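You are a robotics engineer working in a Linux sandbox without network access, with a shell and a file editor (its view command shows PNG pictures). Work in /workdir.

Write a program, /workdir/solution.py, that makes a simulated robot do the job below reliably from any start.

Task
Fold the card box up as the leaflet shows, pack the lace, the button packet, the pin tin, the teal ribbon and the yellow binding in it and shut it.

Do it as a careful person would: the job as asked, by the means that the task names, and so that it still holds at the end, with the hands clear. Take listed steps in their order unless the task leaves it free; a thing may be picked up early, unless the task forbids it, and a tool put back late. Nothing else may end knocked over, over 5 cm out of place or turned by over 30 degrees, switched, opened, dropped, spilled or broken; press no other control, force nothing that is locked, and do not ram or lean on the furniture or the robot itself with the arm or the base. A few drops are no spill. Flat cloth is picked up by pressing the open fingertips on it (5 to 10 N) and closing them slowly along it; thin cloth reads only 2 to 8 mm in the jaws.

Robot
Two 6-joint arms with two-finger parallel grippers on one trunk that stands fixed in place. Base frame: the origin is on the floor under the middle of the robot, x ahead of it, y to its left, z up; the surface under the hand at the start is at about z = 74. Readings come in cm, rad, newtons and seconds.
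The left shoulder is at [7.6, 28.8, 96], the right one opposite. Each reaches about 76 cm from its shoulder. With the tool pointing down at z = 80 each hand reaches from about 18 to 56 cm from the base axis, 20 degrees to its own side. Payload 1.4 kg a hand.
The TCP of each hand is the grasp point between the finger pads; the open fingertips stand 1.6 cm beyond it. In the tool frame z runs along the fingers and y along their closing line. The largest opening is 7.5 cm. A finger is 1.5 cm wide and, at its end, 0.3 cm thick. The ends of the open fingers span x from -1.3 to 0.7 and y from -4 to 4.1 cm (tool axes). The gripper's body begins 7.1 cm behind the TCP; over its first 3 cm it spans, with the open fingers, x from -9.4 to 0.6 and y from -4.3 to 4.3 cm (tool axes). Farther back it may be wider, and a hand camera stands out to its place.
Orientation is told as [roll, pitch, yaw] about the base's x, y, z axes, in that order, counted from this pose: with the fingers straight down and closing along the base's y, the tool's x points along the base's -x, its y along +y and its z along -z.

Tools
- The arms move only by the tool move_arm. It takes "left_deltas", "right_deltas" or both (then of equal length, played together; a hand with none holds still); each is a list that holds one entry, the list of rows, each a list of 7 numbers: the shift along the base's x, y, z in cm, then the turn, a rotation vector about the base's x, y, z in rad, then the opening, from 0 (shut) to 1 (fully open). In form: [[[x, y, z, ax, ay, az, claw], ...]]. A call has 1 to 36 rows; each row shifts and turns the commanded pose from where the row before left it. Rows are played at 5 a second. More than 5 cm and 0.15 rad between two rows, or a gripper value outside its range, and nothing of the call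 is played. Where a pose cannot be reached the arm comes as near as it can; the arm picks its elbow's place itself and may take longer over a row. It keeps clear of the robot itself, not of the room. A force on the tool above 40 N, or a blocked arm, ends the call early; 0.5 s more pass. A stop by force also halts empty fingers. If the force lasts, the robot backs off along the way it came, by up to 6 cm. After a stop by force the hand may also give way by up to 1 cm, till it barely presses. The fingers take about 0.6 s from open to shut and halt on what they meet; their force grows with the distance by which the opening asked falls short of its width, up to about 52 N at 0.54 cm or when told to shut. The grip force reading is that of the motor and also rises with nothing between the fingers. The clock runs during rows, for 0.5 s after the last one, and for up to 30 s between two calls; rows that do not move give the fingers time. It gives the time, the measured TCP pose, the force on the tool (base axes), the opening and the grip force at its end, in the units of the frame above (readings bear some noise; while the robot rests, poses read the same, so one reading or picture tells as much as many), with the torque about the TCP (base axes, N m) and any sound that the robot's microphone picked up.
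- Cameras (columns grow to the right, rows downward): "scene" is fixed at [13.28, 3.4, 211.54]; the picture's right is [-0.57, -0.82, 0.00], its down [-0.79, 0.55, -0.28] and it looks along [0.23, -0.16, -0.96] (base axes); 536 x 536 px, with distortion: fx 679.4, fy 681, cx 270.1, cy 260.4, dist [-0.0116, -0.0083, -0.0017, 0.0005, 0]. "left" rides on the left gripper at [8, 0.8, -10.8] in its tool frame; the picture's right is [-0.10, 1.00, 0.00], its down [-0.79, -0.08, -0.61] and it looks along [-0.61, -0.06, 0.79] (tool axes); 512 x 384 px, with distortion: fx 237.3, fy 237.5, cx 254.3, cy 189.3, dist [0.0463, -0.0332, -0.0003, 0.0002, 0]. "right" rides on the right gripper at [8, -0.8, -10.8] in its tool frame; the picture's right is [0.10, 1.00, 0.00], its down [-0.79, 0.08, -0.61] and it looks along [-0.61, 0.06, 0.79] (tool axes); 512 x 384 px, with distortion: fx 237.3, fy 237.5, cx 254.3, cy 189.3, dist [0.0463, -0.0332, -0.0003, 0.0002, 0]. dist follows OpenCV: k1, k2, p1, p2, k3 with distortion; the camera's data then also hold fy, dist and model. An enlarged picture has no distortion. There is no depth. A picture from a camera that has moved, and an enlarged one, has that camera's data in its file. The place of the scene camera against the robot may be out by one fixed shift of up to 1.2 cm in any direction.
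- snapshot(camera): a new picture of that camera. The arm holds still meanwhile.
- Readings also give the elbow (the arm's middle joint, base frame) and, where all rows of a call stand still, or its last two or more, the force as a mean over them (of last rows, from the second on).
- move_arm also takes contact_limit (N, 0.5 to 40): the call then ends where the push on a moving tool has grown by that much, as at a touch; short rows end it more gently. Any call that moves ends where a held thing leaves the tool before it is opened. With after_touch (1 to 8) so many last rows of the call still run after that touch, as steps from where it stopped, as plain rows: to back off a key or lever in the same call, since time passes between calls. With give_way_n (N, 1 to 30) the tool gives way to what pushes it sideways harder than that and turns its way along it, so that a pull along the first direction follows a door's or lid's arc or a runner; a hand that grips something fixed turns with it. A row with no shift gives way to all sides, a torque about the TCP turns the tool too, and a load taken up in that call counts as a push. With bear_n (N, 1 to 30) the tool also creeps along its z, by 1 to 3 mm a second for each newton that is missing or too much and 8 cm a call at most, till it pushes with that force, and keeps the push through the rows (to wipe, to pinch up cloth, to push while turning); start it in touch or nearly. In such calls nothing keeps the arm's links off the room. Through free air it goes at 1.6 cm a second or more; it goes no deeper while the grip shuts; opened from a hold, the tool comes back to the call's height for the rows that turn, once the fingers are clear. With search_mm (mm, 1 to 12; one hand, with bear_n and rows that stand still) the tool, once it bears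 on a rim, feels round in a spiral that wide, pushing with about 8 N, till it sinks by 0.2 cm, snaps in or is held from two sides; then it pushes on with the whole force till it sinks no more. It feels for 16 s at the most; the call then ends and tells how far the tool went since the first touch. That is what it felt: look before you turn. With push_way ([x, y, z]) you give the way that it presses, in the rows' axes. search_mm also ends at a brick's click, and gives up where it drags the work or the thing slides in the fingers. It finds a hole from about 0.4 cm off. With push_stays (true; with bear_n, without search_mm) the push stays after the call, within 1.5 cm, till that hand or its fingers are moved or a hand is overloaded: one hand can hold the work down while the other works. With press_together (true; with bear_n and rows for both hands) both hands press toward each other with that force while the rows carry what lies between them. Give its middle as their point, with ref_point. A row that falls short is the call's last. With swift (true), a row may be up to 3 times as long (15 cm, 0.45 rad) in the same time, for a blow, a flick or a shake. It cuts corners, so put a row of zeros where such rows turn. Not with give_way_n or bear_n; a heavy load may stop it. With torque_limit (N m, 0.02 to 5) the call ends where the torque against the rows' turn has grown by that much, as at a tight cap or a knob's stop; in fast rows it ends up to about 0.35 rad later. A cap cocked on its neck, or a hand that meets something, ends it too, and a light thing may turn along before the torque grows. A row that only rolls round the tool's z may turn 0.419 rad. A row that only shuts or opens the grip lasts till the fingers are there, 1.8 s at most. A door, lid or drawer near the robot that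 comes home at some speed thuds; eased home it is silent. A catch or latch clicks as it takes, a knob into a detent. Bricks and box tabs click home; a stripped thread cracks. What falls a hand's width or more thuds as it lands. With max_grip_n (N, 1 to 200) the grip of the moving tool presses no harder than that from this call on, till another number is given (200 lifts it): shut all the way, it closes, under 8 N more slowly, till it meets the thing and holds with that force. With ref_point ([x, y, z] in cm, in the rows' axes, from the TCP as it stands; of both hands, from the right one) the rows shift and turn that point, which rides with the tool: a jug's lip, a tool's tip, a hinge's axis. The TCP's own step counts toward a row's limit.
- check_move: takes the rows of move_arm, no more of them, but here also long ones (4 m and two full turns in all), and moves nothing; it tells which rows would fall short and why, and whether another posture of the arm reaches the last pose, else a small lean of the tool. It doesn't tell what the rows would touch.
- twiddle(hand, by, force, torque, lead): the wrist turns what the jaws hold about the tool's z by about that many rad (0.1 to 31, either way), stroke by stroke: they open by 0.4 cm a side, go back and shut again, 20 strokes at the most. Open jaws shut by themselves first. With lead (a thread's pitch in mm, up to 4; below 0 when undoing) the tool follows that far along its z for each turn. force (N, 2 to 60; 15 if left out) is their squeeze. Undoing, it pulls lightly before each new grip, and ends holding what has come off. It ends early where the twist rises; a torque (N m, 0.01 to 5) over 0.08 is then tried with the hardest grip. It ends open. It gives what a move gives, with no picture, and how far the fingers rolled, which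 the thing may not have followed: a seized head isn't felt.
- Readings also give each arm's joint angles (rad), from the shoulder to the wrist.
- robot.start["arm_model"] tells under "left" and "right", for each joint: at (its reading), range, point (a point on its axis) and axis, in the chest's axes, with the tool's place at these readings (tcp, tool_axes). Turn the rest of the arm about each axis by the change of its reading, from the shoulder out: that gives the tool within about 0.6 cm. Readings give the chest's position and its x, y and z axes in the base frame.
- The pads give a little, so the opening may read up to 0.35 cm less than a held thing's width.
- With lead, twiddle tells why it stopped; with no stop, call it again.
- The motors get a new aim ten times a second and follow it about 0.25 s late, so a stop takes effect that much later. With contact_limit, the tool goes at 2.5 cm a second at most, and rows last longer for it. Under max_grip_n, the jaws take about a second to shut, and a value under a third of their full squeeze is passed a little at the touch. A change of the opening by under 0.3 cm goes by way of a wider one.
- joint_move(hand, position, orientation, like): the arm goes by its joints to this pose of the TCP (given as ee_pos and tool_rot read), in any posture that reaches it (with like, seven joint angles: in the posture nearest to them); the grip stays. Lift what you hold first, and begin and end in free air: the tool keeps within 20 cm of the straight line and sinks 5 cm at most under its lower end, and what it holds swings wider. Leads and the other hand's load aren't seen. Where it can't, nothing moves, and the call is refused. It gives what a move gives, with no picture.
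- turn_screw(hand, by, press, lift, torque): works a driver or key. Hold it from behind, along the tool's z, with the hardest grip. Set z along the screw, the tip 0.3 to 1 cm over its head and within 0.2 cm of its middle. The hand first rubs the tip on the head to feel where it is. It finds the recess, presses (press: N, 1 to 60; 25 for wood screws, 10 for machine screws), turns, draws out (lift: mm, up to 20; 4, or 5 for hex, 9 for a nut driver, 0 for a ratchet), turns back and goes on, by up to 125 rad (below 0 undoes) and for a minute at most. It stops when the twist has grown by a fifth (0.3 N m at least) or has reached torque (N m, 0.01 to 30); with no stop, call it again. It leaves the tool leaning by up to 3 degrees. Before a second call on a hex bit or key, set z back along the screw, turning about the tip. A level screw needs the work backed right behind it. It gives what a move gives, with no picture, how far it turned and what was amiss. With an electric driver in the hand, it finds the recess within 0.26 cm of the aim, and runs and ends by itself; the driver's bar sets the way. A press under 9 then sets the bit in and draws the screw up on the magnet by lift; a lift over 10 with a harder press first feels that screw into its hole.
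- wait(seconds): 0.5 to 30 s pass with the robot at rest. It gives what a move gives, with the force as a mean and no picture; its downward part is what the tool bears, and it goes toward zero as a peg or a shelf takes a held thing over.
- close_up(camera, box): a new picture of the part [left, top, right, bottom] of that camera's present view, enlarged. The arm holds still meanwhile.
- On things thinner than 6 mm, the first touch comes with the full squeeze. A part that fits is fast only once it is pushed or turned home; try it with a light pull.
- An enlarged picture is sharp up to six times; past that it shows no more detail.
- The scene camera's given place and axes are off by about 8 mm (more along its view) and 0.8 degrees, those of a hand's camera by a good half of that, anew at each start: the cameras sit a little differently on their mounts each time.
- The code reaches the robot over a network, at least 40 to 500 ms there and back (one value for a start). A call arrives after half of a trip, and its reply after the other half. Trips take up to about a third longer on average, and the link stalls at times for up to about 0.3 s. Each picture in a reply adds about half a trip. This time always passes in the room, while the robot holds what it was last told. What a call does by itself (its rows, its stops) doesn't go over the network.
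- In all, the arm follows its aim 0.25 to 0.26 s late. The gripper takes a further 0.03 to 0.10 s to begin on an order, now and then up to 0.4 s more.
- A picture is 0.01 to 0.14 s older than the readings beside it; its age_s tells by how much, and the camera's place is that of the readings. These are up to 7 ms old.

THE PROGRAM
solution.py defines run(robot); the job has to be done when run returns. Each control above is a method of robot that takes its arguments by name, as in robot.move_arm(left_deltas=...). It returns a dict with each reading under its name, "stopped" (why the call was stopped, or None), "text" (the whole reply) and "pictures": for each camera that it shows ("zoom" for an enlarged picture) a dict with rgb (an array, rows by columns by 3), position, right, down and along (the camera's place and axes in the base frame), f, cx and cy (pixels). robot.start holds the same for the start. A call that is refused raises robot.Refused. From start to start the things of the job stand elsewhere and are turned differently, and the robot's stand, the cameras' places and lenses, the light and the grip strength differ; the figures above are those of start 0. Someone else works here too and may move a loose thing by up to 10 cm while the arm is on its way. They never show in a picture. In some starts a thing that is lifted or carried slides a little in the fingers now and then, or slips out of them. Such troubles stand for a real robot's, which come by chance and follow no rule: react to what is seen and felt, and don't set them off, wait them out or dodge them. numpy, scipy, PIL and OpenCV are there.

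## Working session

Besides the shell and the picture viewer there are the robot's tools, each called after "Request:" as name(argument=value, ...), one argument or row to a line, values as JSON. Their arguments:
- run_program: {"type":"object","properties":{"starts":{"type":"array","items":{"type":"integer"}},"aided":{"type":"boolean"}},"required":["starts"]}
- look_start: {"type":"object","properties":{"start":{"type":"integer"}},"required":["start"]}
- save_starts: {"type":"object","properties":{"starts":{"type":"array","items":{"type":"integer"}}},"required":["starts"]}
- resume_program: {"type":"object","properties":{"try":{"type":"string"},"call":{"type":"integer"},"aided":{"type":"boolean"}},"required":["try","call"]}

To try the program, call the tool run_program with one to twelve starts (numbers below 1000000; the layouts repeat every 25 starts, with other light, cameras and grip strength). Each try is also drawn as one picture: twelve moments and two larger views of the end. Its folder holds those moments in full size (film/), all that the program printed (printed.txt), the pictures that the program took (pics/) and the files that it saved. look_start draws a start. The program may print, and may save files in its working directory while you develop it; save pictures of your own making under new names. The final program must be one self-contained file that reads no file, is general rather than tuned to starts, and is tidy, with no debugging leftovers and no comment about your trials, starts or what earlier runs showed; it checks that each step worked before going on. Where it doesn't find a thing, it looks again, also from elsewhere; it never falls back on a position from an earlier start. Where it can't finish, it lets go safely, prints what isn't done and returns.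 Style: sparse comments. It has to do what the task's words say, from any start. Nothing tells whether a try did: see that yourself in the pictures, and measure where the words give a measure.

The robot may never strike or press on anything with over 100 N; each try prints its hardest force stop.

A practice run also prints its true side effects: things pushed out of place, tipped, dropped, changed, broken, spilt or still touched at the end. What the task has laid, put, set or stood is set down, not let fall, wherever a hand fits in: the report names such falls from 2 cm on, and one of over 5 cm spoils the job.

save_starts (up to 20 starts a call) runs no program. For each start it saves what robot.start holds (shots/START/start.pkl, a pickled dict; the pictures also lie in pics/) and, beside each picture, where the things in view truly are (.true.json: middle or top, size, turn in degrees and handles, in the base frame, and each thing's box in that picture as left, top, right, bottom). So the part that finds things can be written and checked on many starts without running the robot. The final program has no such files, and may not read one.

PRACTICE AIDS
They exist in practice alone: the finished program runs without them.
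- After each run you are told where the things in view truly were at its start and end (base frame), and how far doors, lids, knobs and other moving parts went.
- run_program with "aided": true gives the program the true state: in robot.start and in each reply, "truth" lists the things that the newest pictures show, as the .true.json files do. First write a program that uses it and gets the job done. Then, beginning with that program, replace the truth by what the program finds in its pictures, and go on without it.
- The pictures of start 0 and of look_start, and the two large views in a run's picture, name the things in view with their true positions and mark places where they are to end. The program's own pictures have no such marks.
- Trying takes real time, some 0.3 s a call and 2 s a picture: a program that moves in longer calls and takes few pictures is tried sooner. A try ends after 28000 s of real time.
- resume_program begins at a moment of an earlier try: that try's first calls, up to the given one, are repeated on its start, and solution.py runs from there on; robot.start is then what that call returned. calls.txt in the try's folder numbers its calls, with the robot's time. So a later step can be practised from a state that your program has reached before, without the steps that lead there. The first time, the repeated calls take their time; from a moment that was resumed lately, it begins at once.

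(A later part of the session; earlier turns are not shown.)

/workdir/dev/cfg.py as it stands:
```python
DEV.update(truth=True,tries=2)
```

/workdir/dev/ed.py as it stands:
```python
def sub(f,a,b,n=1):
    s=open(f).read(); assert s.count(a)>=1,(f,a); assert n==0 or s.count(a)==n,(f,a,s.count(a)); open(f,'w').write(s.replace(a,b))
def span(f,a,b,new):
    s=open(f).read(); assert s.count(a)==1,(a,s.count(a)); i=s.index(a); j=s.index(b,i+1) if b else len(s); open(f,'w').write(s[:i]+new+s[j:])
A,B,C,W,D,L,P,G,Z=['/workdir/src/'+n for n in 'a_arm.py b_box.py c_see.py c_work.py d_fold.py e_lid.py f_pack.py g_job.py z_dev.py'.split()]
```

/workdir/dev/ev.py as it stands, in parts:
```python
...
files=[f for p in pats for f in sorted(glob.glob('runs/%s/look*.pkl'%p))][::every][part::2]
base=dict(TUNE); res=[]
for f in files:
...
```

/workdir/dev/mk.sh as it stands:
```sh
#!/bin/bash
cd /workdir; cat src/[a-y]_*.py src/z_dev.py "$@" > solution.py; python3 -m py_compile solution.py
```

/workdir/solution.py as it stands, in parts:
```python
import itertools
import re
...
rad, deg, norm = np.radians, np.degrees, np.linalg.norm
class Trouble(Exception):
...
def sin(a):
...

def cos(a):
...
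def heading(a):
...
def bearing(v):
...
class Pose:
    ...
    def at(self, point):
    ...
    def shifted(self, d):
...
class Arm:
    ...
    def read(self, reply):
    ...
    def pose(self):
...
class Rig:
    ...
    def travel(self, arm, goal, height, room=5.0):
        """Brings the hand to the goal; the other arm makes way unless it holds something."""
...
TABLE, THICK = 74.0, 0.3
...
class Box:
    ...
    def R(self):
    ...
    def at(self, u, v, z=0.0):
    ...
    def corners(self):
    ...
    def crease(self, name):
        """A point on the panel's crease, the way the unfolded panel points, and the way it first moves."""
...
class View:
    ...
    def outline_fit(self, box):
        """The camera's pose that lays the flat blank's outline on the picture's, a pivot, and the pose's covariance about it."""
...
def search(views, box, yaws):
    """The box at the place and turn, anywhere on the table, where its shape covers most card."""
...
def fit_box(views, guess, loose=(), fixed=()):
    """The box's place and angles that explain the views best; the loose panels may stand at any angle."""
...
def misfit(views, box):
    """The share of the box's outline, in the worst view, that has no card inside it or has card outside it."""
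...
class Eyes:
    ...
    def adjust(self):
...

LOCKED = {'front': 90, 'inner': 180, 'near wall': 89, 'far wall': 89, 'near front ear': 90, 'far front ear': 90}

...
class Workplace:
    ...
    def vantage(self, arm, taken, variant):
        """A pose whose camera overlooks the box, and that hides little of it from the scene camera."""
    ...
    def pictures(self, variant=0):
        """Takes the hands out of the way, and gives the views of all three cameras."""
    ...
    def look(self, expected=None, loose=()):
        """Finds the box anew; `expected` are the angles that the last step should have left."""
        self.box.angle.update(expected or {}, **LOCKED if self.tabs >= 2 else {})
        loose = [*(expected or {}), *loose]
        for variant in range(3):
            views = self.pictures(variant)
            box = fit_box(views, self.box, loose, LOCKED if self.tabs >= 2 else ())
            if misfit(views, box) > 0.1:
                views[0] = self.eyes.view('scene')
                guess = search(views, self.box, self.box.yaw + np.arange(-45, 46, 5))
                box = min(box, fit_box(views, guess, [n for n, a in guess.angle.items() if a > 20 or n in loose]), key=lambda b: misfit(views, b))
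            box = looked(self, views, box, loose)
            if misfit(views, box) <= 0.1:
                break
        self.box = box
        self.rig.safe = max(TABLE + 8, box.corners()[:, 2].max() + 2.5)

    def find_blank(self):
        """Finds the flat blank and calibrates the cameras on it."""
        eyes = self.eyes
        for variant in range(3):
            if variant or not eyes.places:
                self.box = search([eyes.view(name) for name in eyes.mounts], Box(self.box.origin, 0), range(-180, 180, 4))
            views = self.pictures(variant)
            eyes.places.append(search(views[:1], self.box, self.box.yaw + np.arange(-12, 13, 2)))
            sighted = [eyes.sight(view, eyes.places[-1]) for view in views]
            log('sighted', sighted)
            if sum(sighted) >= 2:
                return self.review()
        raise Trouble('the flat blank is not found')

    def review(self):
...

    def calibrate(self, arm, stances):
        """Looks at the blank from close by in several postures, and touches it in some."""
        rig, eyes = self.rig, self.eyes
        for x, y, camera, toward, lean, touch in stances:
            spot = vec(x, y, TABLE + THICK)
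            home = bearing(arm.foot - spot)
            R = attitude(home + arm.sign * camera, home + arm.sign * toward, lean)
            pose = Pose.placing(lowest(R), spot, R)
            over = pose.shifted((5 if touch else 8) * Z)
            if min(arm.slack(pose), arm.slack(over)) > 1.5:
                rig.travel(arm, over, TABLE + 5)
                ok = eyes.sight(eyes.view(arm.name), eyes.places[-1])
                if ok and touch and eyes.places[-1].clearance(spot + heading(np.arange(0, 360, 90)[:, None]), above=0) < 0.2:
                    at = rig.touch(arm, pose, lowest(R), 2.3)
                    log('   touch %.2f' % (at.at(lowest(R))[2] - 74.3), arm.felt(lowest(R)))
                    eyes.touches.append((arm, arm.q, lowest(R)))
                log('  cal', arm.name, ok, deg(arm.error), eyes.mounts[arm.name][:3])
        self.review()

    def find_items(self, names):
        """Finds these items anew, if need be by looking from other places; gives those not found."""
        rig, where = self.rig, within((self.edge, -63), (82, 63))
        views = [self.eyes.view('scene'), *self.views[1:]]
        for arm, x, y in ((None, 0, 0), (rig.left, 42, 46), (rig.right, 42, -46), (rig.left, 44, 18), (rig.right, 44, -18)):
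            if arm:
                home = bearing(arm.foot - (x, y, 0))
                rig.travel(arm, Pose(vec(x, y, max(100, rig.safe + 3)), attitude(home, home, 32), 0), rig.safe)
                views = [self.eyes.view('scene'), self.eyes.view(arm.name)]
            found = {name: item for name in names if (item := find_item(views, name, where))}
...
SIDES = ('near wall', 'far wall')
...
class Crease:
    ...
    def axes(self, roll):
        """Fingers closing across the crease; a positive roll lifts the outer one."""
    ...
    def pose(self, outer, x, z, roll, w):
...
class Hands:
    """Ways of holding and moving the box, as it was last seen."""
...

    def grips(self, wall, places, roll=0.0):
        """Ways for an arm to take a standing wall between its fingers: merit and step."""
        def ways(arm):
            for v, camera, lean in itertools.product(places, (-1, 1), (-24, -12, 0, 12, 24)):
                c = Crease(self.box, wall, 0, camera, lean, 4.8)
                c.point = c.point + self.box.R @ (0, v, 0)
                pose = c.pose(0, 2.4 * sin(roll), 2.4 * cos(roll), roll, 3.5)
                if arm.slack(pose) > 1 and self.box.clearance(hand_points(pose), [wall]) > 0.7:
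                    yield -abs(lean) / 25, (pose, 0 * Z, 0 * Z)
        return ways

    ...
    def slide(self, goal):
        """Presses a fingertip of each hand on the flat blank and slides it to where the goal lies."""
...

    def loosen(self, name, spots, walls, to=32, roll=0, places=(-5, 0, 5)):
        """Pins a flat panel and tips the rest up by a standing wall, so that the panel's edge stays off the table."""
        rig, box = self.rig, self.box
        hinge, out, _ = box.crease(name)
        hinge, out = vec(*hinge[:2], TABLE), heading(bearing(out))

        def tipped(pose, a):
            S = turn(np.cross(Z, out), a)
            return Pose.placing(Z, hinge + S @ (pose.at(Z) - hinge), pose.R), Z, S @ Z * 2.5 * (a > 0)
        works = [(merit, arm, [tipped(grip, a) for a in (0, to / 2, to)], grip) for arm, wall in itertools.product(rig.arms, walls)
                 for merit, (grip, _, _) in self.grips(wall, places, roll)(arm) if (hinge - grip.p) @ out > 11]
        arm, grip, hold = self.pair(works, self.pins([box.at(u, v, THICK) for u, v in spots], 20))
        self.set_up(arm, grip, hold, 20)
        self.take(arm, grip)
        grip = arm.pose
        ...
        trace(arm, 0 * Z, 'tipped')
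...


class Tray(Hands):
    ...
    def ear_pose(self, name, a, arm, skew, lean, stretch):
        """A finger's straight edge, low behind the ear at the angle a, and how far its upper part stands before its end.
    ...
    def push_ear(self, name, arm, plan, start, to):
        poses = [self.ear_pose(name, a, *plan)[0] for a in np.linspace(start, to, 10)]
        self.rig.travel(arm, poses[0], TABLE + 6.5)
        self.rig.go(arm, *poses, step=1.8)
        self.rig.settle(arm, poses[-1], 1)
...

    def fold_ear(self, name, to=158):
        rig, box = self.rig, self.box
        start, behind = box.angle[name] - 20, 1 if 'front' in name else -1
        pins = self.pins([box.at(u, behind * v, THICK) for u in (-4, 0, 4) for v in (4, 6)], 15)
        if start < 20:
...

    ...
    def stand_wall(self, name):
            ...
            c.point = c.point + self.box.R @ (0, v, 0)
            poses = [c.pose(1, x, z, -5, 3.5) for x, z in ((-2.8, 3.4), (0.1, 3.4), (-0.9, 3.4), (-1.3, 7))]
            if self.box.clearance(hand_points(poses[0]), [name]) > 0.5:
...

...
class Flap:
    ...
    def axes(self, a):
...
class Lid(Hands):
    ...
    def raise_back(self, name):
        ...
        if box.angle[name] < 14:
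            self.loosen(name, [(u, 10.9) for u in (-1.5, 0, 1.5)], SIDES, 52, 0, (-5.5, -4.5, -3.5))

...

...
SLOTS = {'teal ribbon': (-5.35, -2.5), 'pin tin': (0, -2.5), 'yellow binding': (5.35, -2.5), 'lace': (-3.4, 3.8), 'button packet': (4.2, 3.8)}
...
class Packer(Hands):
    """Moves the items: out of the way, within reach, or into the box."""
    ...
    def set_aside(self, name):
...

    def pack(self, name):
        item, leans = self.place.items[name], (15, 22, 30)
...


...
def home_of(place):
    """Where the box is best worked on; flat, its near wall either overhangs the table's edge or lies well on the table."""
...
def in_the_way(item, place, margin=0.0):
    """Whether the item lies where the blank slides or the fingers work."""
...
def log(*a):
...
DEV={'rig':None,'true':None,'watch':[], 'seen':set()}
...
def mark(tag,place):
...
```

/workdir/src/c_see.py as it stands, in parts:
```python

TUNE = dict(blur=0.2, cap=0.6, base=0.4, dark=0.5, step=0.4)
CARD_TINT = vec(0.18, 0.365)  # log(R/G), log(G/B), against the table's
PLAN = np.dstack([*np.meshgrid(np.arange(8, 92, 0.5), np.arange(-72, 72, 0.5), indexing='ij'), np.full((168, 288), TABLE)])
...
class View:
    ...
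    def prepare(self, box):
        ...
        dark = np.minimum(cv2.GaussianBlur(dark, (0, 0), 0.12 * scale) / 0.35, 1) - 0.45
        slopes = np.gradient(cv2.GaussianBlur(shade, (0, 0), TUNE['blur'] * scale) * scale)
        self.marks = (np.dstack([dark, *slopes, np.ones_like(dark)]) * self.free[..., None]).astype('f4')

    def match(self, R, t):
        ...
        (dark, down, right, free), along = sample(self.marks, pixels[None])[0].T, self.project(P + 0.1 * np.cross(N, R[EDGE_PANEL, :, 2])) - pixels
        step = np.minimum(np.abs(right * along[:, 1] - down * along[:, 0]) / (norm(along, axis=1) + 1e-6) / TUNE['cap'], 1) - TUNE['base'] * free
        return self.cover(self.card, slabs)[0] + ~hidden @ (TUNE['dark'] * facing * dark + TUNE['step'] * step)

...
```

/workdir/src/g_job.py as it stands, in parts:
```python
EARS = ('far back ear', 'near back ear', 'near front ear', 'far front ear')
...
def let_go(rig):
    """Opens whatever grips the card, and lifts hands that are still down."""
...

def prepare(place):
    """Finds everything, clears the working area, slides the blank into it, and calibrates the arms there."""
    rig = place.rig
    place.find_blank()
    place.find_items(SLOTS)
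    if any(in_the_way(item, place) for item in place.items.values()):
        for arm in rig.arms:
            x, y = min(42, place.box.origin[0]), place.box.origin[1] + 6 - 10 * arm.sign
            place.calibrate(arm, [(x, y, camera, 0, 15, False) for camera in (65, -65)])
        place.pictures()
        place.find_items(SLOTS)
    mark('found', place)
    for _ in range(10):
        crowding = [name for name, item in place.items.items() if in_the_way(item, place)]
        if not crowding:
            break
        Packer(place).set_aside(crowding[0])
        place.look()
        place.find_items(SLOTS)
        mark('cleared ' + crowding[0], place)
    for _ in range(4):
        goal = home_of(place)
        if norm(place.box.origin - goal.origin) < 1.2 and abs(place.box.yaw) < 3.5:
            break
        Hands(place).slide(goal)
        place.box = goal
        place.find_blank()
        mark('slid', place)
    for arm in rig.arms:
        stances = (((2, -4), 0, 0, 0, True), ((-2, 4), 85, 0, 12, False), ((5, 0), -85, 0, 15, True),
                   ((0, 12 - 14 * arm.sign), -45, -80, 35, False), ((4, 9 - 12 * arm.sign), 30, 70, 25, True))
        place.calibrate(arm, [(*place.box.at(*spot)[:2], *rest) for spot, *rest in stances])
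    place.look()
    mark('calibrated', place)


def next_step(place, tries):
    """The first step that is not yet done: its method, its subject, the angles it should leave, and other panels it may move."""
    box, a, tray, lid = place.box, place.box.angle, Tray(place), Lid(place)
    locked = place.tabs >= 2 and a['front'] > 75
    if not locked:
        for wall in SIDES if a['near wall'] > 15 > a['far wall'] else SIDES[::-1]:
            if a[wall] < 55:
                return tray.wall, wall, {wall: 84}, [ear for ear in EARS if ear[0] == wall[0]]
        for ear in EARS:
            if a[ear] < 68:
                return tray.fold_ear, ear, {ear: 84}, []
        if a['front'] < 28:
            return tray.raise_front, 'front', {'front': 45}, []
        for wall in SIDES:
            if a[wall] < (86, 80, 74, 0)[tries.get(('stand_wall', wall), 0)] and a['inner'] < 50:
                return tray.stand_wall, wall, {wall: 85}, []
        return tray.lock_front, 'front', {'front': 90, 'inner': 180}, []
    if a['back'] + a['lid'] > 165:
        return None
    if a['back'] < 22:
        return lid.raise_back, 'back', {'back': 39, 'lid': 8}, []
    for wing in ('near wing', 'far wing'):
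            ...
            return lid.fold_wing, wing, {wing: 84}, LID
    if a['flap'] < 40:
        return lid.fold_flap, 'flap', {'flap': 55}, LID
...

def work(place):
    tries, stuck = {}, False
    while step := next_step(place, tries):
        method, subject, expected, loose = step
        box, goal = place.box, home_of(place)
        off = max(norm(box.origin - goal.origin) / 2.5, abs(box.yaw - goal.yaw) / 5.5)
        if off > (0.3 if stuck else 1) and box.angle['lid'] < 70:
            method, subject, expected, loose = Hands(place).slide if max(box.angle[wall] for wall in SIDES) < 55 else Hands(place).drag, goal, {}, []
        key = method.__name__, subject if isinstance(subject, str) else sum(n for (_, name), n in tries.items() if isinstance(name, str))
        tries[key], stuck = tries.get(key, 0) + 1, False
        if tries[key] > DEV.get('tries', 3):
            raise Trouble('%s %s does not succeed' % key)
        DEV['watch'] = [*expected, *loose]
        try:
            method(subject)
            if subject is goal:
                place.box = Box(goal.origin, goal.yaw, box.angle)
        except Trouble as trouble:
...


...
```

```bash
cd /workdir && cat > /tmp/e2.py <<'E'
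import sys; sys.path.insert(0,'dev')
from ed import *
# ears
sub(D,'''        poses = [self.ear_pose(name, a, *plan)[0] for a in np.linspace(start, to, 10)]
        self.rig.travel(arm, poses[0], TABLE + 6.5)
''','''        poses, normal = [self.ear_pose(name, a, *plan)[0] for a in np.linspace(start, to, 10)], self.box.crease(name)[2]
        overhang = 4.6 * max(0, normal[2]) * (start < 20)
        self.rig.travel(arm, poses[0].shifted(-overhang * heading(bearing(normal))), TABLE + 6.5)
''')
sub(D,'''    def fold_ear(self, name, to=158):
        rig, box = self.rig, self.box
        start, behind = box.angle[name] - 20, 1 if 'front' in name else -1
''','''    def fold_ear(self, name):
        """A back ear is folded further, since the back wall would jam under one that points outward."""
        rig, box = self.rig, self.box
        start, behind, to = box.angle[name] - 20, *((1, 158) if 'front' in name else (-1, 170))
''')
sub(D,"for x, z in ((-2.8, 3.4), (0.1, 3.4)","for x, z in ((-1.6 - 4.8 * max(0.25, cos(self.box.angle[name])), 3.4), (0.1, 3.4)")
sub(D,"def grips(self, wall, places, roll=0.0):","def grips(self, wall, places):")
sub(D,"pose = c.pose(0, 2.4 * sin(roll), 2.4 * cos(roll), roll, 3.5)","pose = c.pose(0, 0, 2.4, 0, max(3.5, 1.4 + 9.6 * cos(self.box.angle[wall])))")
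sub(D,"def loosen(self, name, spots, walls, to=32, roll=0, places=(-5, 0, 5)):","def loosen(self, name, spots, walls, to=32, places=(-5, 0, 5)):")
sub(D,"self.grips(wall, places, roll)(arm)","self.grips(wall, places)(arm)")
sub(L,"SIDES, 52, 0, (-5.5","SIDES, 52, (-5.5")
# vision
sub(C,"TUNE = dict(blur=0.2, cap=0.6, base=0.4, dark=0.5, step=0.4)\n","")
sub(C,"TUNE['blur'] * scale","0.2 * scale")
sub(C,"/ TUNE['cap'], 1) - TUNE['base'] * free","/ 0.6, 1) - 0.4 * free")
sub(C,"(TUNE['dark'] * facing * dark + TUNE['step'] * step)","(0.5 * facing * dark + 0.4 * step)")
sub(W,'''            box = fit_box(views, self.box, loose, LOCKED if self.tabs >= 2 else ())
            if misfit(views, box) > 0.1:
                views[0] = self.eyes.view('scene')
                guess = search(views, self.box, self.box.yaw + np.arange(-45, 46, 5))
                box = min(box, fit_box(views, guess, [n for n, a in guess.angle.items() if a > 20 or n in loose]), key=lambda b: misfit(views, b))
''','''            box = fit_box(views, self.box, loose, [*locked, *(name for name in LID_FLAPS if name not in loose)])
            if misfit(views, box) > 0.1:
                views[0] = self.eyes.view('scene')
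                guess = search(views, self.box, self.box.yaw + np.arange(-45, 46, 5))
                anew = fit_box(views, guess, [n for n, a in guess.angle.items() if a > 20 or n in loose], locked)
                box = anew if misfit(views, anew) < 0.75 * misfit(views, box) else box
''')
sub(W,'''        self.box.angle.update(expected or {}, **LOCKED if self.tabs >= 2 else {})
        loose = [*(expected or {}), *loose]
''','''        locked, loose = LOCKED if self.tabs >= 2 else {}, [*(expected or {}), *loose]
        self.box.angle.update(expected or {}, **locked)
''')
sub(W,"LOCKED = {","LID_FLAPS = ('near wing', 'far wing', 'flap')\nLOCKED = {")
sub(W,'''        """Looks at the blank from close by in several postures, and touches it in some."""
        rig, eyes = self.rig, self.eyes
''','''        """Looks at the blank from close by in several postures, and touches it in some; False if it was moved meanwhile."""
        rig, eyes = self.rig, self.eyes
        sightings, touches, before = len(eyes.sightings), len(eyes.touches), self.bearings()
''')
sub(W,'''                log('  cal', arm.name, ok, deg(arm.error), eyes.mounts[arm.name][:3])
        self.review()
''','''                log('  cal', arm.name, ok, deg(arm.error), eyes.mounts[arm.name][:3])
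        rig.travel(arm, self.vantage(arm, None, 0), rig.safe, 3)
        after = self.bearings()
        log('  stirred', None if before is None or after is None else norm(after - before, axis=1).max())
        if before is not None and after is not None and norm(after - before, axis=1).max() > 1.2:
            del eyes.sightings[sightings:], eyes.touches[touches:]
            eyes.adjust()
            self.find_blank(True)
            return False
        self.review()
        return True
''')
sub(W,'''    def calibrate(self''','''    def bearings(self):
        """Where the scene camera sees the flat blank's corners, in its own axes."""
        view = self.eyes.view('scene')
        box = search([view], self.box, self.box.yaw + np.arange(-30, 31, 3))
        if fit := view.outline_fit(box):
            return ((box.corners() - fit[0].p) @ fit[0].R) @ view.pose.R.T * (1, 1, 0)

    def calibrate(self''')
sub(W,"def find_blank(self):","def find_blank(self, lost=False):")
sub(W,"if variant or not eyes.places:","if variant or lost:")
span(G,"def prepare(place):","def next_step",'''def prepare(place):
    """Finds everything, clears the working area, slides the blank into it, and calibrates the arms there."""
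    rig, slides, waiting = place.rig, 0, list(place.rig.arms)
    place.find_blank(True)
    place.find_items(SLOTS)
    if any(in_the_way(item, place) for item in place.items.values()):
        for arm in rig.arms:
            x, y = min(42, place.box.origin[0]), place.box.origin[1] + 6 - 10 * arm.sign
            place.calibrate(arm, [(x, y, camera, 0, 15, False) for camera in (65, -65)])
        place.pictures()
        place.find_items(SLOTS)
    mark('found', place)
    for _ in range(24):
        goal, crowding = home_of(place), [name for name, item in place.items.items() if in_the_way(item, place)]
        try:
            if crowding:
                Packer(place).set_aside(crowding[0])
                place.look()
                mark('cleared ' + crowding[0], place)
            elif max(norm(place.box.origin - goal.origin) / 1.2, abs(place.box.yaw) / 3.5) > (1 if slides < 4 else 2.2):
                slides += 1
                Hands(place).slide(goal)
                place.box = goal
                place.find_blank()
                mark('slid', place)
            elif waiting:
                arm, slides = waiting[0], 4
                stances = (((2, -4), 0, 0, 0, True), ((-2, 4), 85, 0, 12, False), ((5, 0), -85, 0, 15, True),
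                           ((0, 12 - 14 * arm.sign), -45, -80, 35, False), ((4, 9 - 12 * arm.sign), 30, 70, 25, True))
                if place.calibrate(arm, [(*place.box.at(*spot)[:2], *rest) for spot, *rest in stances]):
                    waiting.remove(arm)
            else:
                place.look()
                return mark('calibrated', place)
        except Trouble as trouble:
            log('TROUBLE', trouble)
            let_go(rig)
            place.find_blank(True)
        place.find_items(SLOTS)
    raise Trouble('the blank cannot be brought into place')


''')
span(G,"    if not locked:","        for ear in EARS:",'''    if not locked:
        for wall in SIDES if a['near wall'] > 15 > a['far wall'] else SIDES[::-1]:
            ears = [ear for ear in EARS if ear[0] == wall[0]]
            if a[wall] < 55 and max(a[ear] for ear in ears) < 50:
                return tray.wall, wall, {wall: 84}, ears
        for wall in SIDES:
            if a[wall] < ((86, 80, 74, 0) if a['front'] > 28 else (70, 62, 0, 0))[tries['stand_wall', wall]] and a['inner'] < 50:
                return tray.stand_wall, wall, {wall: 85}, []
''')
span(G,"        for wall in SIDES:\n            if a[wall] < (86, 80, 74, 0)","        return tray.lock_front","")
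sub(G,"    if a['back'] + a['lid'] > 165:\n        return None\n    if a['back'] < 22:\n","""    if a['back'] + a['lid'] > 172:
        return None
    if a['back'] < 22:
        for ear in EARS[:2]:
            if a[ear] < (85, 78, 0)[tries['fold_ear', ear]]:
                return tray.fold_ear, ear, {ear: 88}, []
""")
sub(G,"a['flap'] < 40","a['flap'] < 36")
span(G,"def work(place):","        DEV['watch']",'''def work(place):
    counts, stuck = collections.defaultdict(collections.Counter), False
    while step := next_step(place, tries := counts[sum(a > 28 for a in place.box.angle.values())]):
        method, subject, expected, loose = step
        box, goal = place.box, home_of(place)
        off = max(norm(box.origin - goal.origin) / 2.5, abs(box.yaw - goal.yaw) / 5.5)
        if off > (0.3 if stuck else 1) and box.angle['lid'] < 70 and tries['move', 'box'] < 4:
            method, subject, expected, loose = Hands(place).move, 'box', {}, []
        key, stuck = (method.__name__, subject), False
        tries[key] += 1
        if tries[key] > (7 if subject in SLOTS else DEV.get('tries', 4)) and subject != 'box':
            raise Trouble('%s %s does not succeed' % key)
''')
sub(G,'''            if subject is goal:
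''','''            if subject == 'box':
''')
sub(G,"Hands(place).move, 'box'","Packer(place).move, 'box'")
sub(A,"import itertools","import collections\nimport itertools")
sub(P,'''    def pack(self, name):''','''    def move(self, _):
        (self.drag if max(self.box.angle[wall] for wall in SIDES) > 55 else self.slide)(home_of(self.place))

    def pack(self, name):''')
E
python3 /tmp/e2.py && sed -i 's/^base=dict(TUNE); res=\[\]/TUNE={}; base={}; res=[]/' dev/ev.py && echo "DEV.update(truth=False,tries=3)" > dev/cfg.py && dev/mk.sh dev/cfg.py && python3 -c "
import ast;ast.parse(open('solution.py').read())" && python3 -m pyflakes solution.py 2>/dev/null | head; sed -n '/^def next_step/,$p' src/g_job.py
```

```text
def next_step(place, tries):
    """The first step that is not yet done: its method, its subject, the angles it should leave, and other panels it may move."""
    box, a, tray, lid = place.box, place.box.angle, Tray(place), Lid(place)
    locked = place.tabs >= 2 and a['front'] > 75
    if not locked:
        for wall in SIDES if a['near wall'] > 15 > a['far wall'] else SIDES[::-1]:
            ears = [ear for ear in EARS if ear[0] == wall[0]]
            if a[wall] < 55 and max(a[ear] for ear in ears) < 50:
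                return tray.wall, wall, {wall: 84}, ears
        for wall in SIDES:
            if a[wall] < ((86, 80, 74, 0) if a['front'] > 28 else (70, 62, 0, 0))[tries['stand_wall', wall]] and a['inner'] < 50:
                return tray.stand_wall, wall, {wall: 85}, []
        for ear in EARS:
            if a[ear] < 68:
                return tray.fold_ear, ear, {ear: 84}, []
        if a['front'] < 28:
            return tray.raise_front, 'front', {'front': 45}, []
        return tray.lock_front, 'front', {'front': 90, 'inner': 180}, []
    if a['back'] + a['lid'] > 172:
        return None
    if a['back'] < 22:
        for ear in EARS[:2]:
            if a[ear] < (85, 78, 0)[tries['fold_ear', ear]]:
                return tray.fold_ear, ear, {ear: 88}, []
        return lid.raise_back, 'back', {'back': 39, 'lid': 8}, []
    for wing in ('near wing', 'far wing'):
        if a[wing] < 72:
            return lid.fold_wing, wing, {wing: 84}, LID
    if a['flap'] < 36:
        return lid.fold_flap, 'flap', {'flap': 55}, LID
    place.find_items(SLOTS)
    for name in SLOTS:
        if name not in place.items:
            raise Trouble('the %s is not found' % name)
        if not packed(place.items[name], box):
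            return Packer(place).pack, name, {}, []
    return lid.shut, 'lid', {'back': 89, 'lid': 91, 'flap': 85, 'near wing': 88, 'far wing': 88, 'near back ear': 90, 'far back ear': 90}, []


def work(place):
    counts, stuck = collections.defaultdict(collections.Counter), False
    while step := next_step(place, tries := counts[sum(a > 28 for a in place.box.angle.values())]):
        method, subject, expected, loose = step
        box, goal = place.box, home_of(place)
        off = max(norm(box.origin - goal.origin) / 2.5, abs(box.yaw - goal.yaw) / 5.5)
        if off > (0.3 if stuck else 1) and box.angle['lid'] < 70 and tries['move', 'box'] < 4:
            method, subject, expected, loose = Packer(place).move, 'box', {}, []
        key, stuck = (method.__name__, subject), False
        tries[key] += 1
        if tries[key] > (7 if subject in SLOTS else DEV.get('tries', 4)) and subject != 'box':
            raise Trouble('%s %s does not succeed' % key)
        DEV['watch'] = [*expected, *loose]
        try:
            method(subject)
            if subject == 'box':
                place.box = Box(goal.origin, goal.yaw, box.angle)
        except Trouble as trouble:
            log('TROUBLE', trouble)
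            expected, loose, stuck = {}, [*expected, *loose], True
        let_go(place.rig)
        place.look(expected, loose)
        mark('%s %s' % key, place)


def run(robot):
    place = start_place(robot)
    try:
        if not DEV.get('base'):
            prepare(place)
        work(place)
        log('DONE')
    except Trouble as trouble:
        log('GIVEN UP', trouble)
        let_go(place.rig)
        print('Not done:', trouble)
```

```bash
cd /workdir && sed -i 's/(86, 80, 74, 0)/(86, 80, 74, -99)/; s/(70, 62, 0, 0)/(70, 62, -99, -99)/; s/(85, 78, 0)/(85, 78, -99)/' src/g_job.py && dev/mk.sh dev/cfg.py && cat dev/sum.sh
```

```text
#!/bin/bash
# compact view of a run: marks, notes, troubles
for d in /workdir/runs/$1*; do echo "#### $(basename $d)"; grep '^==\|NOTE\|TROUBLE\|GIVEN\|DONE\|adrift\|refused\|not seen\|lost' $d/log.txt | sed 's/ | call / @/; s/ cpu[0-9]*//; s/out of reach, approached as far as the arm can//' | cut -c1-${2:-125} | awk '/^== (found|cleared|slid)/{printf "%s; ", $2; next} {print}'; done
```

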